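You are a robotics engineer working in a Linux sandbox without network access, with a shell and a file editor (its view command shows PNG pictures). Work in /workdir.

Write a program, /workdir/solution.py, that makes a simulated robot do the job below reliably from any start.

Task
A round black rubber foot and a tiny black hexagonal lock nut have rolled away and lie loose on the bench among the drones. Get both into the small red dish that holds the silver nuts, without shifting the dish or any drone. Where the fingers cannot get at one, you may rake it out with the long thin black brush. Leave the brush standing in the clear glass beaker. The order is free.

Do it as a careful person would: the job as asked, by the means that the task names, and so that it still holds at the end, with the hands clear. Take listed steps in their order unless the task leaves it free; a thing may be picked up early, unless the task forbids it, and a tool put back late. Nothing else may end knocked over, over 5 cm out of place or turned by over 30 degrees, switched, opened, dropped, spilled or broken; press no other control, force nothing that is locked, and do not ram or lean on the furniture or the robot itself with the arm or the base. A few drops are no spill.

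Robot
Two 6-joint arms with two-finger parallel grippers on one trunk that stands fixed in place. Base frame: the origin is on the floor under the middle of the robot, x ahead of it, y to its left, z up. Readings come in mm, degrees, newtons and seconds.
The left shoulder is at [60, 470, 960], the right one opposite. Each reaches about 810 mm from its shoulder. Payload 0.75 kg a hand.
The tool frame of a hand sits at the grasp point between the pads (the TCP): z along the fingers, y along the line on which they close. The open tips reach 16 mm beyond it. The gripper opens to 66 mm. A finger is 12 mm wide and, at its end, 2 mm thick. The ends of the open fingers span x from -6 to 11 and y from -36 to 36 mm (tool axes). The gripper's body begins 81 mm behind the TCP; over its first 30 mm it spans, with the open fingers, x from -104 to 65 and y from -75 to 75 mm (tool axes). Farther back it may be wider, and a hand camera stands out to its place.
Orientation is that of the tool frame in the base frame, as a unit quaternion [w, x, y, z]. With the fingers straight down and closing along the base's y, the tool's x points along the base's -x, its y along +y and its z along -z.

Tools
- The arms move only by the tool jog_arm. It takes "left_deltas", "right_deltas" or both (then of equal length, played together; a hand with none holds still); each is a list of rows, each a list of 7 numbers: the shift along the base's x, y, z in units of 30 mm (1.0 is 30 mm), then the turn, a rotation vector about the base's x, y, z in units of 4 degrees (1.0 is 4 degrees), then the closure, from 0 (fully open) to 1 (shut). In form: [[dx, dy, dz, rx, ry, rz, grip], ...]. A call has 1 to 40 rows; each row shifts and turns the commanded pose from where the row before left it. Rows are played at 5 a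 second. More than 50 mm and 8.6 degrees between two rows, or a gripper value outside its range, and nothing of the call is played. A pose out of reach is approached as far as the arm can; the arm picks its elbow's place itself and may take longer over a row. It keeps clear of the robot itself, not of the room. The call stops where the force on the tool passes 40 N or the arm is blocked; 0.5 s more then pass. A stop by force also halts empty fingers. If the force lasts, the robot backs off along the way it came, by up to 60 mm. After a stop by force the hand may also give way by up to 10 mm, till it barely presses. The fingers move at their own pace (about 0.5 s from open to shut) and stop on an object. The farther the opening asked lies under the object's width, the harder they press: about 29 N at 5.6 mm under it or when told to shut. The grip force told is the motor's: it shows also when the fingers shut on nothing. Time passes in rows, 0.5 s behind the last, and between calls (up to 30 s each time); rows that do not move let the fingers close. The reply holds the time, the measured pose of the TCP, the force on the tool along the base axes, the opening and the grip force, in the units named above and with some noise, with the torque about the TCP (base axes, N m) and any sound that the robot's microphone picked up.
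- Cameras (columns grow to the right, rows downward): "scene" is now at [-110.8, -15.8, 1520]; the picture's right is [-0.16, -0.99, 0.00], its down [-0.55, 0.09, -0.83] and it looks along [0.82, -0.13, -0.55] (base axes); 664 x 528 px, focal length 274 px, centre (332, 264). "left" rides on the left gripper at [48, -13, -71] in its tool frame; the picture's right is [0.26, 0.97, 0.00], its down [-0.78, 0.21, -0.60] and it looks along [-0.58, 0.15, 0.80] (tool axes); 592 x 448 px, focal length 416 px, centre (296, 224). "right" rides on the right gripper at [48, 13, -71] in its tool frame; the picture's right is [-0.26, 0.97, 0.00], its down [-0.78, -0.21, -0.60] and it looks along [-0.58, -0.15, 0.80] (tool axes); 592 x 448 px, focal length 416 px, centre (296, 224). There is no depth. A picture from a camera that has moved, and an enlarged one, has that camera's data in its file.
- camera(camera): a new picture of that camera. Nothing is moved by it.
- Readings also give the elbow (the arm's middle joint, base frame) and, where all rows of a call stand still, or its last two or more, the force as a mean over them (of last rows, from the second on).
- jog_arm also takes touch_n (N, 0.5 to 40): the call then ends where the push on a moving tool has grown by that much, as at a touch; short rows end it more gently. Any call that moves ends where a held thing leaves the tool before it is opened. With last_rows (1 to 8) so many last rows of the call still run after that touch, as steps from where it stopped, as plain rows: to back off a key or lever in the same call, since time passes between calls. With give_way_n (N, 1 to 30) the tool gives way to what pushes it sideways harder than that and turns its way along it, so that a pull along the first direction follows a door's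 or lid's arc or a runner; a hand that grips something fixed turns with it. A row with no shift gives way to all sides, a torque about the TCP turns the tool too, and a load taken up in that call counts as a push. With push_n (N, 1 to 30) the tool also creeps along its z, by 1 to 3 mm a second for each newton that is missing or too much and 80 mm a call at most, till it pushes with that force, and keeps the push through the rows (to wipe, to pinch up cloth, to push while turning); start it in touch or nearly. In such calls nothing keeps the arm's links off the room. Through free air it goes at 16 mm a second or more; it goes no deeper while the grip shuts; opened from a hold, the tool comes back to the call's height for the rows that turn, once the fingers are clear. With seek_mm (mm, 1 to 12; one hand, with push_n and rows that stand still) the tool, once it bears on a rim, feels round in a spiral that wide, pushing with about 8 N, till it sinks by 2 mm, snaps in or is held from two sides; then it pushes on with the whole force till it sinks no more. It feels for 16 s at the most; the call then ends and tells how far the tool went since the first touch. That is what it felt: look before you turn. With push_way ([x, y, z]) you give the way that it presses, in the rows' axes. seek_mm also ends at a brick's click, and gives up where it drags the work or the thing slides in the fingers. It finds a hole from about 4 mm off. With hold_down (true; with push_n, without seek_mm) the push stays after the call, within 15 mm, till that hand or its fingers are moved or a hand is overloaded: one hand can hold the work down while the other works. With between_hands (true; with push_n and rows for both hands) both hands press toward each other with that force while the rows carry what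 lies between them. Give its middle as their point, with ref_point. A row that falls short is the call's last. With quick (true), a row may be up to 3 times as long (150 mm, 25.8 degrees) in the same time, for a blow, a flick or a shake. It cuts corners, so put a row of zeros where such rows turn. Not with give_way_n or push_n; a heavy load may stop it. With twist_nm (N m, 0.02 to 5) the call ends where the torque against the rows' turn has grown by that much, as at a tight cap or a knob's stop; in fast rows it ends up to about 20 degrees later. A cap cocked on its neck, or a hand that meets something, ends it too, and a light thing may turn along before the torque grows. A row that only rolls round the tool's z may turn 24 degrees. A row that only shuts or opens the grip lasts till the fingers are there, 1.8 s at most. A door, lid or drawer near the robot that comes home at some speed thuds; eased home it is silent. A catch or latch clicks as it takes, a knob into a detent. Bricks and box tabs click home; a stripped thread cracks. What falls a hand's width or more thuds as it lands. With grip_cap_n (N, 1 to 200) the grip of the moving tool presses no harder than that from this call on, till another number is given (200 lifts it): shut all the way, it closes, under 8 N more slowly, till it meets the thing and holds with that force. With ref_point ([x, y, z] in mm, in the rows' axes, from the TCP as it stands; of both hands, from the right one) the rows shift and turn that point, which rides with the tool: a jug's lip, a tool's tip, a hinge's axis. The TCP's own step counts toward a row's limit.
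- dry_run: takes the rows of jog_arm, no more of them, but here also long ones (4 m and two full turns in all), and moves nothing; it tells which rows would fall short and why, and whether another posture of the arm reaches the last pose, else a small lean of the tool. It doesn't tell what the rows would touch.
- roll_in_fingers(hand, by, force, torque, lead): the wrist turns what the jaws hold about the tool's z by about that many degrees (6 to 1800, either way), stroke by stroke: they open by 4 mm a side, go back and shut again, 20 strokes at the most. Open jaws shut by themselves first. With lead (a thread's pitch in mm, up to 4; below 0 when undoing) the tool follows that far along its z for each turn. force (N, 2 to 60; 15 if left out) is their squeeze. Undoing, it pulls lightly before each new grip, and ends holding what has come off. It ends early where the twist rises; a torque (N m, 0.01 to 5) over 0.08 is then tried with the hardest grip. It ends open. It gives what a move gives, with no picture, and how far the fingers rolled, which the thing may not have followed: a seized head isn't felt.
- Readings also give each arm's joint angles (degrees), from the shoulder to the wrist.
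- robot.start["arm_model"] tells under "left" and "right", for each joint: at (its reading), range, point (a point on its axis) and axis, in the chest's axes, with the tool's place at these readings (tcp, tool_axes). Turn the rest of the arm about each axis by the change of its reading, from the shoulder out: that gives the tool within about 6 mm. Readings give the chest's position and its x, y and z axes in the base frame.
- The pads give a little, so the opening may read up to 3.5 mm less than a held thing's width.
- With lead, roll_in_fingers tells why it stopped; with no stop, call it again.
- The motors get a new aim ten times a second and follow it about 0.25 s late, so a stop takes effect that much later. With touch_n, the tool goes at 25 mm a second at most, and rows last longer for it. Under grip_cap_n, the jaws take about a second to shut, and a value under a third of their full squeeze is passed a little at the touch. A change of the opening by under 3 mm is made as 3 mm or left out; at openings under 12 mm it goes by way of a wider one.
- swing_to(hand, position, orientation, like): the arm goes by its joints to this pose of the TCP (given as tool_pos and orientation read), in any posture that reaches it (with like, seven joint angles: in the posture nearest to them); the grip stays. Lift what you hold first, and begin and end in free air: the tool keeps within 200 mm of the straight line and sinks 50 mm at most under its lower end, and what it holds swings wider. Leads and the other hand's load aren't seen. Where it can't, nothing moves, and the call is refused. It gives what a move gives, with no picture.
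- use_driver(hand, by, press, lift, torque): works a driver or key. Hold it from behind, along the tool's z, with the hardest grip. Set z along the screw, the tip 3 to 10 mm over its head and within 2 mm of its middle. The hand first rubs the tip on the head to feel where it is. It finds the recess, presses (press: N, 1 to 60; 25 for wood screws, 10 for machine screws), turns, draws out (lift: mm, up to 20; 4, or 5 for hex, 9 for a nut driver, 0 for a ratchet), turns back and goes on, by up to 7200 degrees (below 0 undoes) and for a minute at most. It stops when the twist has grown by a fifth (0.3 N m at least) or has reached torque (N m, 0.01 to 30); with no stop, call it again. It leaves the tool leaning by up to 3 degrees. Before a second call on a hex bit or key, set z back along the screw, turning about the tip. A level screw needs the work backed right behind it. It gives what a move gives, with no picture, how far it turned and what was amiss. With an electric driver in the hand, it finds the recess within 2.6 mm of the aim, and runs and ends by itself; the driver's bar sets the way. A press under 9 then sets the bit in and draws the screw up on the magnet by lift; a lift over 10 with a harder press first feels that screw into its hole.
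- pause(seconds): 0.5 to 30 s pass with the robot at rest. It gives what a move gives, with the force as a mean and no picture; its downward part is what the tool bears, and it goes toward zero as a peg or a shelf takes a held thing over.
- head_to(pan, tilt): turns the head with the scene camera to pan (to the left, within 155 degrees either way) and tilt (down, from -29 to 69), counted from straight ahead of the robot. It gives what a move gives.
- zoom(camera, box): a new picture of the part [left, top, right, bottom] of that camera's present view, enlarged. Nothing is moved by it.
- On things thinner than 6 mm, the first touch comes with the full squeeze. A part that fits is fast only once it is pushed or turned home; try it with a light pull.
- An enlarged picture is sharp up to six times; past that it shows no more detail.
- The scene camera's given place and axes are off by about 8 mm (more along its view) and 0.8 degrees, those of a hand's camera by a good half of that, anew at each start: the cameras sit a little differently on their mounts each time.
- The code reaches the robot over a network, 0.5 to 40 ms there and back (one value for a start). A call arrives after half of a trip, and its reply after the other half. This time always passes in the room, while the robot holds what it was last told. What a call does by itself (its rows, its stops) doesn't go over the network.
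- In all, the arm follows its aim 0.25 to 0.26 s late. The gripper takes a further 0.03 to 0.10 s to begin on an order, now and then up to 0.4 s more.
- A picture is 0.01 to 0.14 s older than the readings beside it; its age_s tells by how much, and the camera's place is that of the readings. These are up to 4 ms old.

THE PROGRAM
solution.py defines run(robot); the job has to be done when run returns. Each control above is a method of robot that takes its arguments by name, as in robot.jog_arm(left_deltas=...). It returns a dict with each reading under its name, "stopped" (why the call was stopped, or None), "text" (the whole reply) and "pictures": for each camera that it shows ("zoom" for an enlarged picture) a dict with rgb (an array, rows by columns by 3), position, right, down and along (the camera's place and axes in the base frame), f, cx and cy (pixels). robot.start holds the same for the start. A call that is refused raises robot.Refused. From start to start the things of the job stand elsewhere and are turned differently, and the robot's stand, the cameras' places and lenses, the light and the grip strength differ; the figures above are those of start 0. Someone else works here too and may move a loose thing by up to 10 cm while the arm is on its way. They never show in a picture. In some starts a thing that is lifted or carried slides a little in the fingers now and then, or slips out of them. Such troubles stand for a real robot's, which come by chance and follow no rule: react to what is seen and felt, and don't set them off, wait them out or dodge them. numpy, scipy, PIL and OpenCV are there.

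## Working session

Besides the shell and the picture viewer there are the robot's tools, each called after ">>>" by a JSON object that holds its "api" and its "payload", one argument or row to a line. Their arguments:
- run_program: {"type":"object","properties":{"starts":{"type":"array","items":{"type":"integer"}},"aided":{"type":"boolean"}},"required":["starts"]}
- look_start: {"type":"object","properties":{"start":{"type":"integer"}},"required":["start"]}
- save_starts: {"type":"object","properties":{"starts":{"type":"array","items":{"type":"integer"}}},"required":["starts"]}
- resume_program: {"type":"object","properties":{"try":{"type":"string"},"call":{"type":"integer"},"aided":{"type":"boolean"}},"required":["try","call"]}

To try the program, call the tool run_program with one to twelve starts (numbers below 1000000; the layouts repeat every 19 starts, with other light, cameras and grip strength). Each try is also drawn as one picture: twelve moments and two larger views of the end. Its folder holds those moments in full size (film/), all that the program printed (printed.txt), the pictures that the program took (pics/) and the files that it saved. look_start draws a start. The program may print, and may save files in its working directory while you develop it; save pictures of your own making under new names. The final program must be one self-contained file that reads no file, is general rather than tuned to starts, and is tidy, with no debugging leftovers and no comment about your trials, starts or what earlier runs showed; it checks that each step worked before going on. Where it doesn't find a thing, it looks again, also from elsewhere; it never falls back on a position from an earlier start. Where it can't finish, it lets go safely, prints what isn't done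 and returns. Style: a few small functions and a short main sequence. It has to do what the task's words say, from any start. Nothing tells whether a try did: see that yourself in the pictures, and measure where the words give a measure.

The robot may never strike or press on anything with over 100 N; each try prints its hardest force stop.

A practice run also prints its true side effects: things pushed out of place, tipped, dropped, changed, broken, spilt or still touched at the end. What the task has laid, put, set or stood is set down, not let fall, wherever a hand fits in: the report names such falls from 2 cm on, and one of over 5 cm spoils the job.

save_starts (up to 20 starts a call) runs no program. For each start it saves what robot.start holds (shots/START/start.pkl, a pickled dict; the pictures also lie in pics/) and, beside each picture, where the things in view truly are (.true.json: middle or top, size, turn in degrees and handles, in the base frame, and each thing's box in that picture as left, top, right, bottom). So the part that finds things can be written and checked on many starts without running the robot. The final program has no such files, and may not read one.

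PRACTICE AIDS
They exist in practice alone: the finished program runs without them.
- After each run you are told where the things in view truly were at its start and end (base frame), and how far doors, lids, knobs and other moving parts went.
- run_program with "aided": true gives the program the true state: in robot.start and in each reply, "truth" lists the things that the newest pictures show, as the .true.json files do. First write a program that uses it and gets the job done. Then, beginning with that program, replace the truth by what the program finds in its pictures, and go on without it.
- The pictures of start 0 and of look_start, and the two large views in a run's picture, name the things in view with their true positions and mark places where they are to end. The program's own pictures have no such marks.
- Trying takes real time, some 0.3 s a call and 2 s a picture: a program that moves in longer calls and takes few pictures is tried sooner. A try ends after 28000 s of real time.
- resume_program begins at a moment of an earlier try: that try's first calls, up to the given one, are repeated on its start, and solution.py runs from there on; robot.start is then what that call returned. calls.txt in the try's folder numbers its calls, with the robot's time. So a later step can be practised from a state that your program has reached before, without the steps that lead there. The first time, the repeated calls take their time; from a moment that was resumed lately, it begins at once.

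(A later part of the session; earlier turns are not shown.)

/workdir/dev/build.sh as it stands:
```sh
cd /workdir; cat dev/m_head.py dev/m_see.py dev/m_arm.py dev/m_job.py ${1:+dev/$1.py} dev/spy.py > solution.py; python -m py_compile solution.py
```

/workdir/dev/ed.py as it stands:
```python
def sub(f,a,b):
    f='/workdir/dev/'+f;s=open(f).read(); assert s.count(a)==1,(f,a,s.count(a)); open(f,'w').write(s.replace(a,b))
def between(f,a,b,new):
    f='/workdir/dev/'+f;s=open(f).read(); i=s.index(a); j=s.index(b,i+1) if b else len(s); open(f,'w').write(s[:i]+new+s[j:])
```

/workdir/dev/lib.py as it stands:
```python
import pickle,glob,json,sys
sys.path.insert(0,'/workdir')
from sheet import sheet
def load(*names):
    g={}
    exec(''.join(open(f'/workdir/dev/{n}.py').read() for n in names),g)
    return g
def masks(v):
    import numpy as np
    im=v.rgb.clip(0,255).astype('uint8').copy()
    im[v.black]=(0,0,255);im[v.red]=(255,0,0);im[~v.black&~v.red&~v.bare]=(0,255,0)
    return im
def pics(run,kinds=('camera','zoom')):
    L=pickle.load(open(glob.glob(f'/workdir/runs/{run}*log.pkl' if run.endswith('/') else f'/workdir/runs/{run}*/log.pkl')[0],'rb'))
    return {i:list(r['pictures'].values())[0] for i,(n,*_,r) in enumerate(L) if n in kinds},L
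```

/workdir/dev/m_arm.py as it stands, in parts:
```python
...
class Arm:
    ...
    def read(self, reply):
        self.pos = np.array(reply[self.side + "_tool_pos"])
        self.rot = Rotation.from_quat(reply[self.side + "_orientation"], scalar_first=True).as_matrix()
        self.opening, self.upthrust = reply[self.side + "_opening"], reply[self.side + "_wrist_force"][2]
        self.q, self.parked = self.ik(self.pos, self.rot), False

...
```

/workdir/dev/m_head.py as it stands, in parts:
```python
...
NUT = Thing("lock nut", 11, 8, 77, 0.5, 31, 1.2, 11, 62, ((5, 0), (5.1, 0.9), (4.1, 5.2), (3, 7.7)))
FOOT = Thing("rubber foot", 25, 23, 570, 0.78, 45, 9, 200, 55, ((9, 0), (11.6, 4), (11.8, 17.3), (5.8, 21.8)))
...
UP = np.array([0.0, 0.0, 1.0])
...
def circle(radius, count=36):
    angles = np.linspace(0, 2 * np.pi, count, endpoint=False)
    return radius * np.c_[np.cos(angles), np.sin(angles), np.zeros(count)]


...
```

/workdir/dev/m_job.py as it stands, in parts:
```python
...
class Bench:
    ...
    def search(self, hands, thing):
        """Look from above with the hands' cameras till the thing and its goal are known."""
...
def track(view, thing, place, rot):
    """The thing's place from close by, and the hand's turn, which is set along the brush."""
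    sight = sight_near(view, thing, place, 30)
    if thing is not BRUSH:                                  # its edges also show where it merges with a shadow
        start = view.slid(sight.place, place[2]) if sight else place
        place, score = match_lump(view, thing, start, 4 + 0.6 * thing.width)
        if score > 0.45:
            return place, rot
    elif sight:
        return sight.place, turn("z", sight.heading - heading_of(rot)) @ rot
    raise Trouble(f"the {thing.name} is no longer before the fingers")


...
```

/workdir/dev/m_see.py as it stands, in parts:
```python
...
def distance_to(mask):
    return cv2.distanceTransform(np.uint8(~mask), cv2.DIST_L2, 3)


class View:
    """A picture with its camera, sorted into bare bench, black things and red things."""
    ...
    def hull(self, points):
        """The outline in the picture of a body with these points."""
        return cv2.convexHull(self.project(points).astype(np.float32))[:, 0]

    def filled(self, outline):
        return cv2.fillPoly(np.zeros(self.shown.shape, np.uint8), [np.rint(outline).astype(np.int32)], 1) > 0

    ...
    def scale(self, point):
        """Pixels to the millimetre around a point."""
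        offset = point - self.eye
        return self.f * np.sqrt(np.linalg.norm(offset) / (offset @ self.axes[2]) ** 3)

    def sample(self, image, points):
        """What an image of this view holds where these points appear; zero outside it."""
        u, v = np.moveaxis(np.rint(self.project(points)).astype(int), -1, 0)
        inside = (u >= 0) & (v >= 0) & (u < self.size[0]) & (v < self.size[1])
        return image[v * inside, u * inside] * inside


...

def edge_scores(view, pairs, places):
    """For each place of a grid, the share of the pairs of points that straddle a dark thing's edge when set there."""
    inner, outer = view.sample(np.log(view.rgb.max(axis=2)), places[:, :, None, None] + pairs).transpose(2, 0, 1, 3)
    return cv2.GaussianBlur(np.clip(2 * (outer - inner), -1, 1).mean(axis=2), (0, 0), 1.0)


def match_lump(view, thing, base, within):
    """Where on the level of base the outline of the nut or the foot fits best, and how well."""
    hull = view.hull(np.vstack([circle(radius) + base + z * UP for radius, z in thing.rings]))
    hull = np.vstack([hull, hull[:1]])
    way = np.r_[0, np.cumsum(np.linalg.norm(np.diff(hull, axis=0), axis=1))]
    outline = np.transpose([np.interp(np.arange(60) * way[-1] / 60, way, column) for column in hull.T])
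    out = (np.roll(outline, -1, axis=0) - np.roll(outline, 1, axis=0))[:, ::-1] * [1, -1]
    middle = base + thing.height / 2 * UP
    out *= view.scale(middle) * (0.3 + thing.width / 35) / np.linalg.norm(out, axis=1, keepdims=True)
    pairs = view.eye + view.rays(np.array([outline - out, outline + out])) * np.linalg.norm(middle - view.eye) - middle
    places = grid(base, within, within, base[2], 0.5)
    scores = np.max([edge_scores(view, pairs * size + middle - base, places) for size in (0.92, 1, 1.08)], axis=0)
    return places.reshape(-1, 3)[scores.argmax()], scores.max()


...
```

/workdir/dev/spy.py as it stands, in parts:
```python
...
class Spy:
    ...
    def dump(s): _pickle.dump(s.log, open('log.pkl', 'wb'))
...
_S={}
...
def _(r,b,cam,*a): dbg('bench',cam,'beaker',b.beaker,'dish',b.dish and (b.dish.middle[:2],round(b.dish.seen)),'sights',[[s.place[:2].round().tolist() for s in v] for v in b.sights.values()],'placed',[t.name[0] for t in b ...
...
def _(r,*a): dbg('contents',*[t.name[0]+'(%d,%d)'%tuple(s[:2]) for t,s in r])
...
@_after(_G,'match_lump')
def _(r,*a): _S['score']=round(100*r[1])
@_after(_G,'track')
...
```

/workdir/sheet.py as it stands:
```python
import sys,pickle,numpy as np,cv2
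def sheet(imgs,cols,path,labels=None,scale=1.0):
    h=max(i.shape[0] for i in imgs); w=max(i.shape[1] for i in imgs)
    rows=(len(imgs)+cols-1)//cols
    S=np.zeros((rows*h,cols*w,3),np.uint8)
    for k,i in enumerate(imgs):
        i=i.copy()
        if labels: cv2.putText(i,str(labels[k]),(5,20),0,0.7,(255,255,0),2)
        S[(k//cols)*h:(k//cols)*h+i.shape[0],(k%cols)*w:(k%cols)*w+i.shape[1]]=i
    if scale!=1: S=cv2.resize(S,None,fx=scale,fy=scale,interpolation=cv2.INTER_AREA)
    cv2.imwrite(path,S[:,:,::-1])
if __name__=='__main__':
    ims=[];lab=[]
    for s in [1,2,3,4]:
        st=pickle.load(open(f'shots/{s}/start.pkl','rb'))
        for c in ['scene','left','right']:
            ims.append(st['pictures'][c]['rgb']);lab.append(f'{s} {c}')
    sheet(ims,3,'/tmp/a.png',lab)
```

View /tmp/a.png

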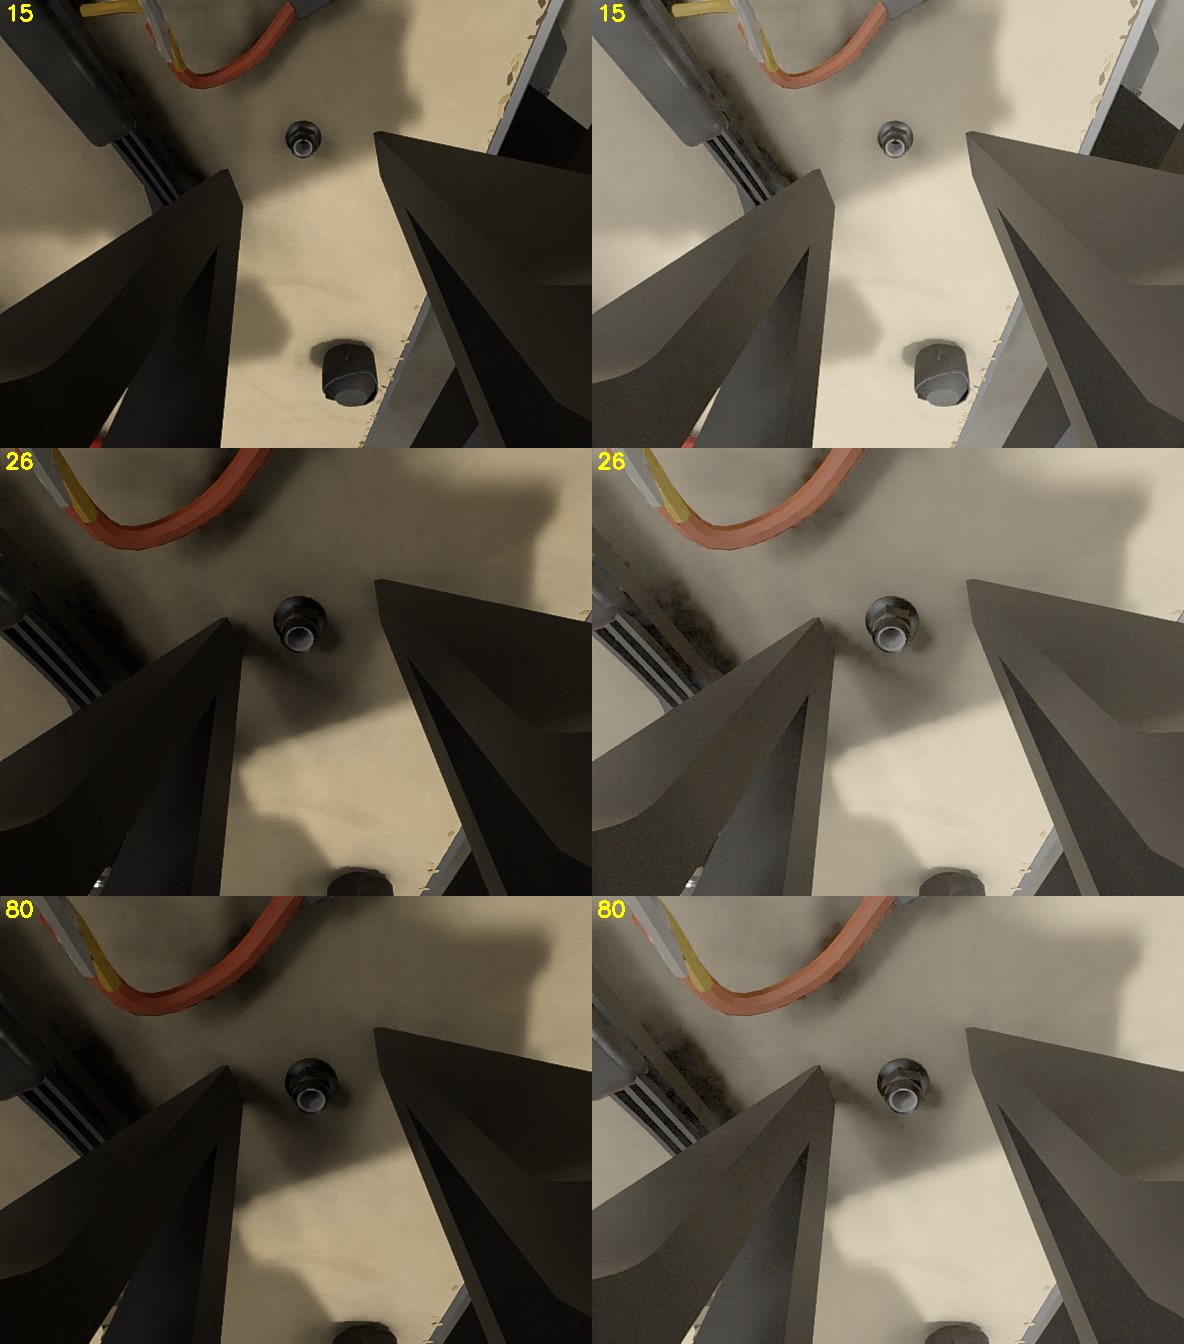

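```bash
cd /workdir; cat dev/t19.py; grep -h " track " runs/02[4]*/dev.txt runs/03*/dev.txt | awk '{print $NF}' | grep -v "\." | sort -n | uniq -c | awk '{printf "%s:%s ",$2,$1}'
```

```text
# tracker scores with the thing painted out
from lib import *
G=load('m_head','m_see','m_arm','m_job');globals().update(G)
import re
res={}
for f in sorted(glob.glob('/workdir/runs/02[1-9]*/dev.txt')):
    run=f.split('/')[3];P,L=pics(run+'/');t=None
    for l in open(f):
        if m:=re.search(r'plan (lock|rubber|brush)',l): t={'lock':NUT,'rubber':FOOT}.get(m[1]);n=0;side=re.search('left|right',l)[0];place=None
        if m:=re.search(r'mount \[(.*)\]',l): mt=np.array(m[1].split(),float)
        if t and (m:=re.search(r'\[(\d+) \d+\] track \[(.*)\] (\d+)',l)):
            k=int(m[1]);n+=1
            if n!=2 or int(m[3])<45: continue
            r=[e[2] for e in L[:k] if 'clock' in e[2]][-1];R=Rotation.from_quat(r[side+'_orientation'],scalar_first=True).as_matrix();pos=np.array(r[side+'_tool_pos'])
            v=View(P[k]);v.eye=pos+R@mt
            g=pos+R@[2.5,0,14]-(45*R@BACK if n==2 else 0);g[2]=901
            b,s=match_lump(v,t,g,16)
            hole=distance_to(v.filled(v.hull(np.vstack([circle(rr)+b+z*UP for rr,z in t.rings]))))<2*v.scale(b)
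            im=P[k]['rgb'].copy();ring=(distance_to(hole)<6)&~hole;im[hole]=np.percentile(im[ring],60,axis=0)
            w=View(dict(P[k],rgb=im));w.eye=v.eye
            res.setdefault((t.name,min(n,3)),[]).append([round(100*s)]+[round(100*match_lump(w,t,g,x)[1]) for x in (13,20,28)]+[int(bool(sight_near(v,t,b,8))),int(bool(sight_near(w,t,b,35)))])
for k,v in res.items():
    v=np.array(v);print(k,len(v),'true',np.sort(v[:,0])[:5],'false',*[np.sort(v[:,i])[-6:] for i in (1,2,3)],'patch found',v[:,4].sum(),'false patch',v[:,5].sum())
46:1 49:1 50:3 51:2 53:1 54:1 57:2 58:1 59:2 60:1 61:3 62:1 63:3 65:3 66:1 68:5 69:1 71:7 72:5 73:6 74:5 75:11 76:5 77:10 78:4 79:7 80:4 81:5 82:7 83:7 84:7 85:2 87:2 88:7 89:3 90:10 91:10 92:9 93:8 94:7 95:8 96:8 97:7 98:7 99:2 
```

```bash
cd /workdir; cat > dev/t28.py <<'E'
import sys;sys.path.insert(0,'/workdir/dev')
from lib import *
G=load('m_head','m_see','m_arm','m_job');globals().update(G)
import re
D=[]
for f in sorted(glob.glob('/workdir/runs/02[2-9]*/dev.txt')+glob.glob('/workdir/runs/03*/dev.txt')):
    run=f.split('/')[3];P,L=pics(run+'/');t=None;touched=False;cnt=0
    for l in open(f):
        if m:=re.search(r'plan (lock|rubber|brush)',l): t={'lock':NUT,'rubber':FOOT}.get(m[1]);side=re.search('left|right',l)[0];touched=False
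        if 'locate' in l: touched=False
        if m:=re.search(r'touch (\S+)',l): touched=True;z=float(m[1])
        if (m:=re.search(r'\[(\d+) \d+\] mount \[(.*)\]',l)) and t and touched:
            touched=False;cnt+=1
            if cnt>3: continue
            mt=np.array(m[2].split(),float);k=int(m[1])
            r=[e[2] for e in L[:k] if 'clock' in e[2]][-1];R=Rotation.from_quat(r[side+'_orientation'],scalar_first=True).as_matrix();pos=np.array(r[side+'_tool_pos'])
            g=pos+R@[2.5,0,14];g[2]=z
            D.append((run,k,t.name,dict(P[k],position=pos+R@mt),g))
print(len(D));pickle.dump(D,open('/tmp/near.pkl','wb'))
E
python dev/t28.py; cat > dev/t29.py <<'E'
import sys;sys.path.insert(0,'/workdir/dev')
from lib import *
G=load('m_head','m_see','m_arm','m_job');globals().update(G)
D=pickle.load(open('/tmp/near.pkl','rb'));res={}
def mk(gain,lo=-1):
    def edge_scores(view, pairs, places):
        inner, outer = view.sample(np.log(view.rgb.max(axis=2)), places[:, :, None, None] + pairs).transpose(2, 0, 1, 3)
        return cv2.GaussianBlur(np.clip(gain * (outer - inner), lo, 1).mean(axis=2), (0, 0), 1.0)
    return edge_scores
for run,k,name,p,g in D:
    t=NUT if name==NUT.name else FOOT
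    if t is FOOT: continue
    v=View(p);G['edge_scores']=mk(2);b,s=match_lump(v,t,g,10.6)
    hole=distance_to(v.filled(v.hull(np.vstack([circle(rr)+b+z*UP for rr,z in t.rings]))))<2*v.scale(b)
    im=cv2.inpaint(p['rgb'],np.uint8(hole),5,cv2.INPAINT_TELEA);w=View(dict(p,rgb=im))
    for gain in (2,4,8):
        G['edge_scores']=mk(gain);b2,s=match_lump(v,t,g,10.6)
        res.setdefault((name,gain),[]).append((round(100*s),round(100*match_lump(w,t,g,10.6)[1]),round(np.linalg.norm(b2-b),1),run,k))
for k,v in res.items():
    print(k,len(v),'true',sorted(x[0] for x in v)[:14],'false',sorted(x[1] for x in v)[-14:],'moved',np.sort([x[2] for x in v])[-6:])
print(sorted(res[NUT.name,2])[:10])
E
time python dev/t29.py
```

```text
139
('lock nut', 2) 104 true [13, 13, 18, 33, 44, 47, 47, 48, 49, 52, 52, 58, 59, 60] false [25, 26, 26, 27, 27, 28, 28, 29, 33, 34, 35, 35, 37, 38] moved [0. 0. 0. 0. 0. 0.]
('lock nut', 4) 104 true [16, 21, 29, 40, 53, 55, 55, 56, 56, 57, 64, 66, 66, 66] false [45, 46, 48, 49, 50, 51, 54, 54, 56, 59, 61, 63, 65, 66] moved [ 2.1  2.2  2.5  3.5  4.6 16.9]
('lock nut', 8) 104 true [23, 37, 40, 45, 61, 62, 63, 63, 66, 68, 68, 72, 73, 74] false [74, 76, 76, 76, 77, 77, 78, 79, 80, 83, 85, 86, 87, 92] moved [ 3.6  4.7  4.7  4.7 16.5 22.4]
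[(13, 4, np.float64(0.0), '027_start12', 26), (13, 7, np.float64(0.0), '031_start39', 25), (18, 17, np.float64(0.0), '027_start22', 26), (33, 17, np.float64(0.0), '027_start27', 61), (44, 33, np.float64(0.0), '031_start32', 50), (47, 29, np.float64(0.0), '031_start32', 26), (47, 38, np.float64(0.0), '031_start32', 75), (48, 28, np.float64(0.0), '028_start17', 26), (49, 21, np.float64(0.0), '031_start36', 26), (52, 17, np.float64(0.0), '031_start35', 25)]
real	1m11.454s
user	1m3.504s
sys	0m6.917s
```

```bash
cd /workdir; python - <<'E'
s=open('dev/t29.py').read()
s=s.replace("for gain in (2,4,8):","for gain in ((2,-1),(2,-.3),(2,0),(1.5,0),(3,-.3),(1,-1)):").replace("G['edge_scores']=mk(gain)","G['edge_scores']=mk(*gain)").replace("res[NUT.name,2]","res[NUT.name,(2,-1)]")
open('dev/t29.py','w').write(s)
E
time python dev/t29.py | cut -c1-250;  python - <<'E'
import sys;sys.path.insert(0,'/workdir/dev')
from lib import *
D=pickle.load(open('/tmp/near.pkl','rb'))
want=[('027_start12',26),('027_start22',26),('027_start27',61),('031_start39',25),('028_start17',26),('031_start36',26),('031_start35',25),('031_start32',50)]
ims=[[d[3]['rgb'][60:300,160:460] for d in D if (d[0],d[1])==w][0] for w in want]
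sheet(ims,4,'/tmp/a.png',[w[0][-2:] for w in want],1.0)
E
```

```text
('lock nut', (2, -1)) 104 true [13, 13, 18, 33, 44, 47, 47, 48, 49, 52, 52, 58, 59, 60] false [25, 26, 26, 27, 27, 28, 28, 29, 33, 34, 35, 35, 37, 38] moved [0. 0. 0. 0. 0. 0.]
('lock nut', (2, -0.3)) 104 true [13, 13, 18, 34, 54, 54, 55, 56, 56, 57, 58, 61, 63, 63] false [25, 26, 26, 27, 27, 28, 28, 29, 33, 34, 35, 35, 37, 38] moved [1.4 1.8 1.8 1.8 1.8 1.8]
('lock nut', (2, 0)) 104 true [16, 16, 20, 35, 57, 60, 60, 61, 62, 62, 63, 64, 67, 67] false [26, 27, 27, 28, 28, 29, 30, 33, 34, 35, 35, 36, 37, 41] moved [1.8 1.8 1.8 1.8 1.8 1.8]
('lock nut', (1.5, 0)) 104 true [12, 13, 18, 31, 53, 54, 54, 55, 56, 56, 57, 60, 61, 61] false [20, 21, 21, 21, 22, 23, 23, 25, 25, 26, 27, 27, 29, 32] moved [1.5 1.6 1.8 1.8 1.8 1.8]
('lock nut', (3, -0.3)) 104 true [16, 18, 25, 38, 60, 61, 61, 62, 62, 63, 63, 68, 69, 69] false [37, 37, 38, 39, 40, 41, 42, 42, 46, 49, 50, 51, 52, 53] moved [ 1.8  1.8  1.8  2.1  2.5 17.6]
('lock nut', (1, -1)) 104 true [7, 8, 13, 23, 37, 37, 37, 39, 39, 40, 43, 46, 47, 48] false [14, 14, 14, 15, 15, 15, 15, 15, 17, 17, 18, 18, 19, 20] moved [1.1 1.1 1.8 1.8 2.2 2.2]
[(13, 4, np.float64(0.0), '027_start12', 26), (13, 7, np.float64(0.0), '031_start39', 25), (18, 17, np.float64(0.0), '027_start22', 26), (33, 17, np.float64(0.0), '027_start27', 61), (44, 33, np.float64(0.0), '031_start32', 50), (47, 29, np.float64(0
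real	2m5.141s
user	1m50.699s
sys	0m12.242s
```

View /tmp/a.png

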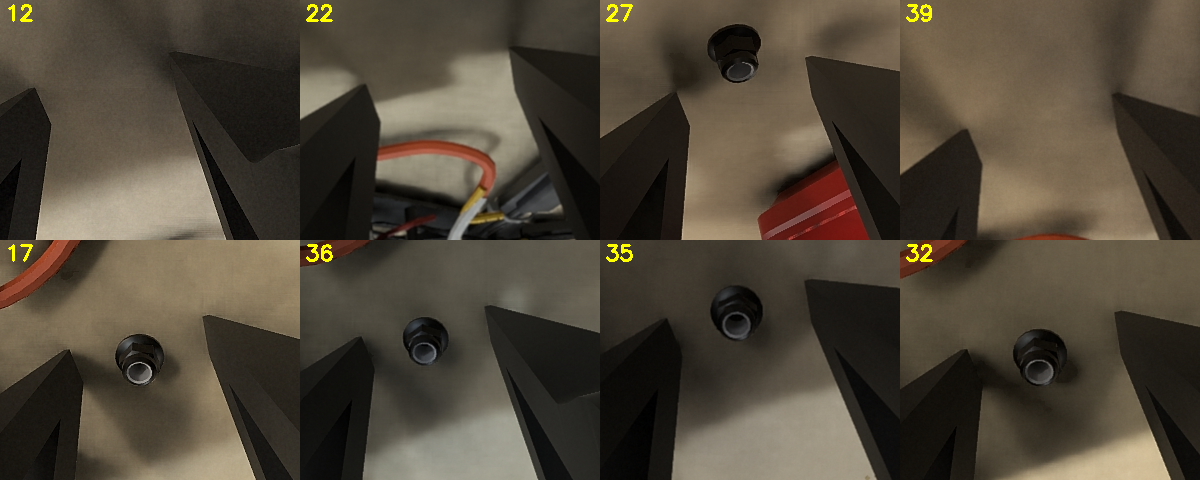

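```bash
cd /workdir/dev; python - <<'E'
from ed import *
sub('m_see.py','def edge_scores(view, pairs, places):','def edge_scores(view, pairs, places, penalty=1):')
sub('m_see.py','np.clip(2 * (outer - inner), -1, 1)','np.clip(2 * (outer - inner), -penalty, 1)')
sub('m_see.py','''def match_lump(view, thing, base, within):
    """Where on the level of base the outline of the nut or the foot fits best, and how well."""''','''def match_lump(view, thing, base, within, penalty=1):
    """Where on the level of base the nut's or the foot's outline fits best, and how well; bright edges cost penalty."""''')
sub('m_see.py','''    scores = np.max([edge_scores(view, pairs * size + middle - base, places) for size in (0.92, 1, 1.08)], axis=0)
''','''    scores = np.max([edge_scores(view, pairs * size + middle - base, places, penalty)
                     for size in (0.92, 1, 1.08)], axis=0)
''')
sub('m_job.py','match_lump(view, thing, start, 4 + 0.6 * thing.width)','match_lump(view, thing, start, 4 + 0.6 * thing.width, penalty=0)')
sub('spy.py',"def _(r,*a): _S['score']","def _(r,*a,**k): _S['score']")
E
cd ..; sh dev/build.sh;  awk 'length>120{print FILENAME": "FNR": "length}' dev/m_[hsaj]*.py
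```

```text
(no output)
```

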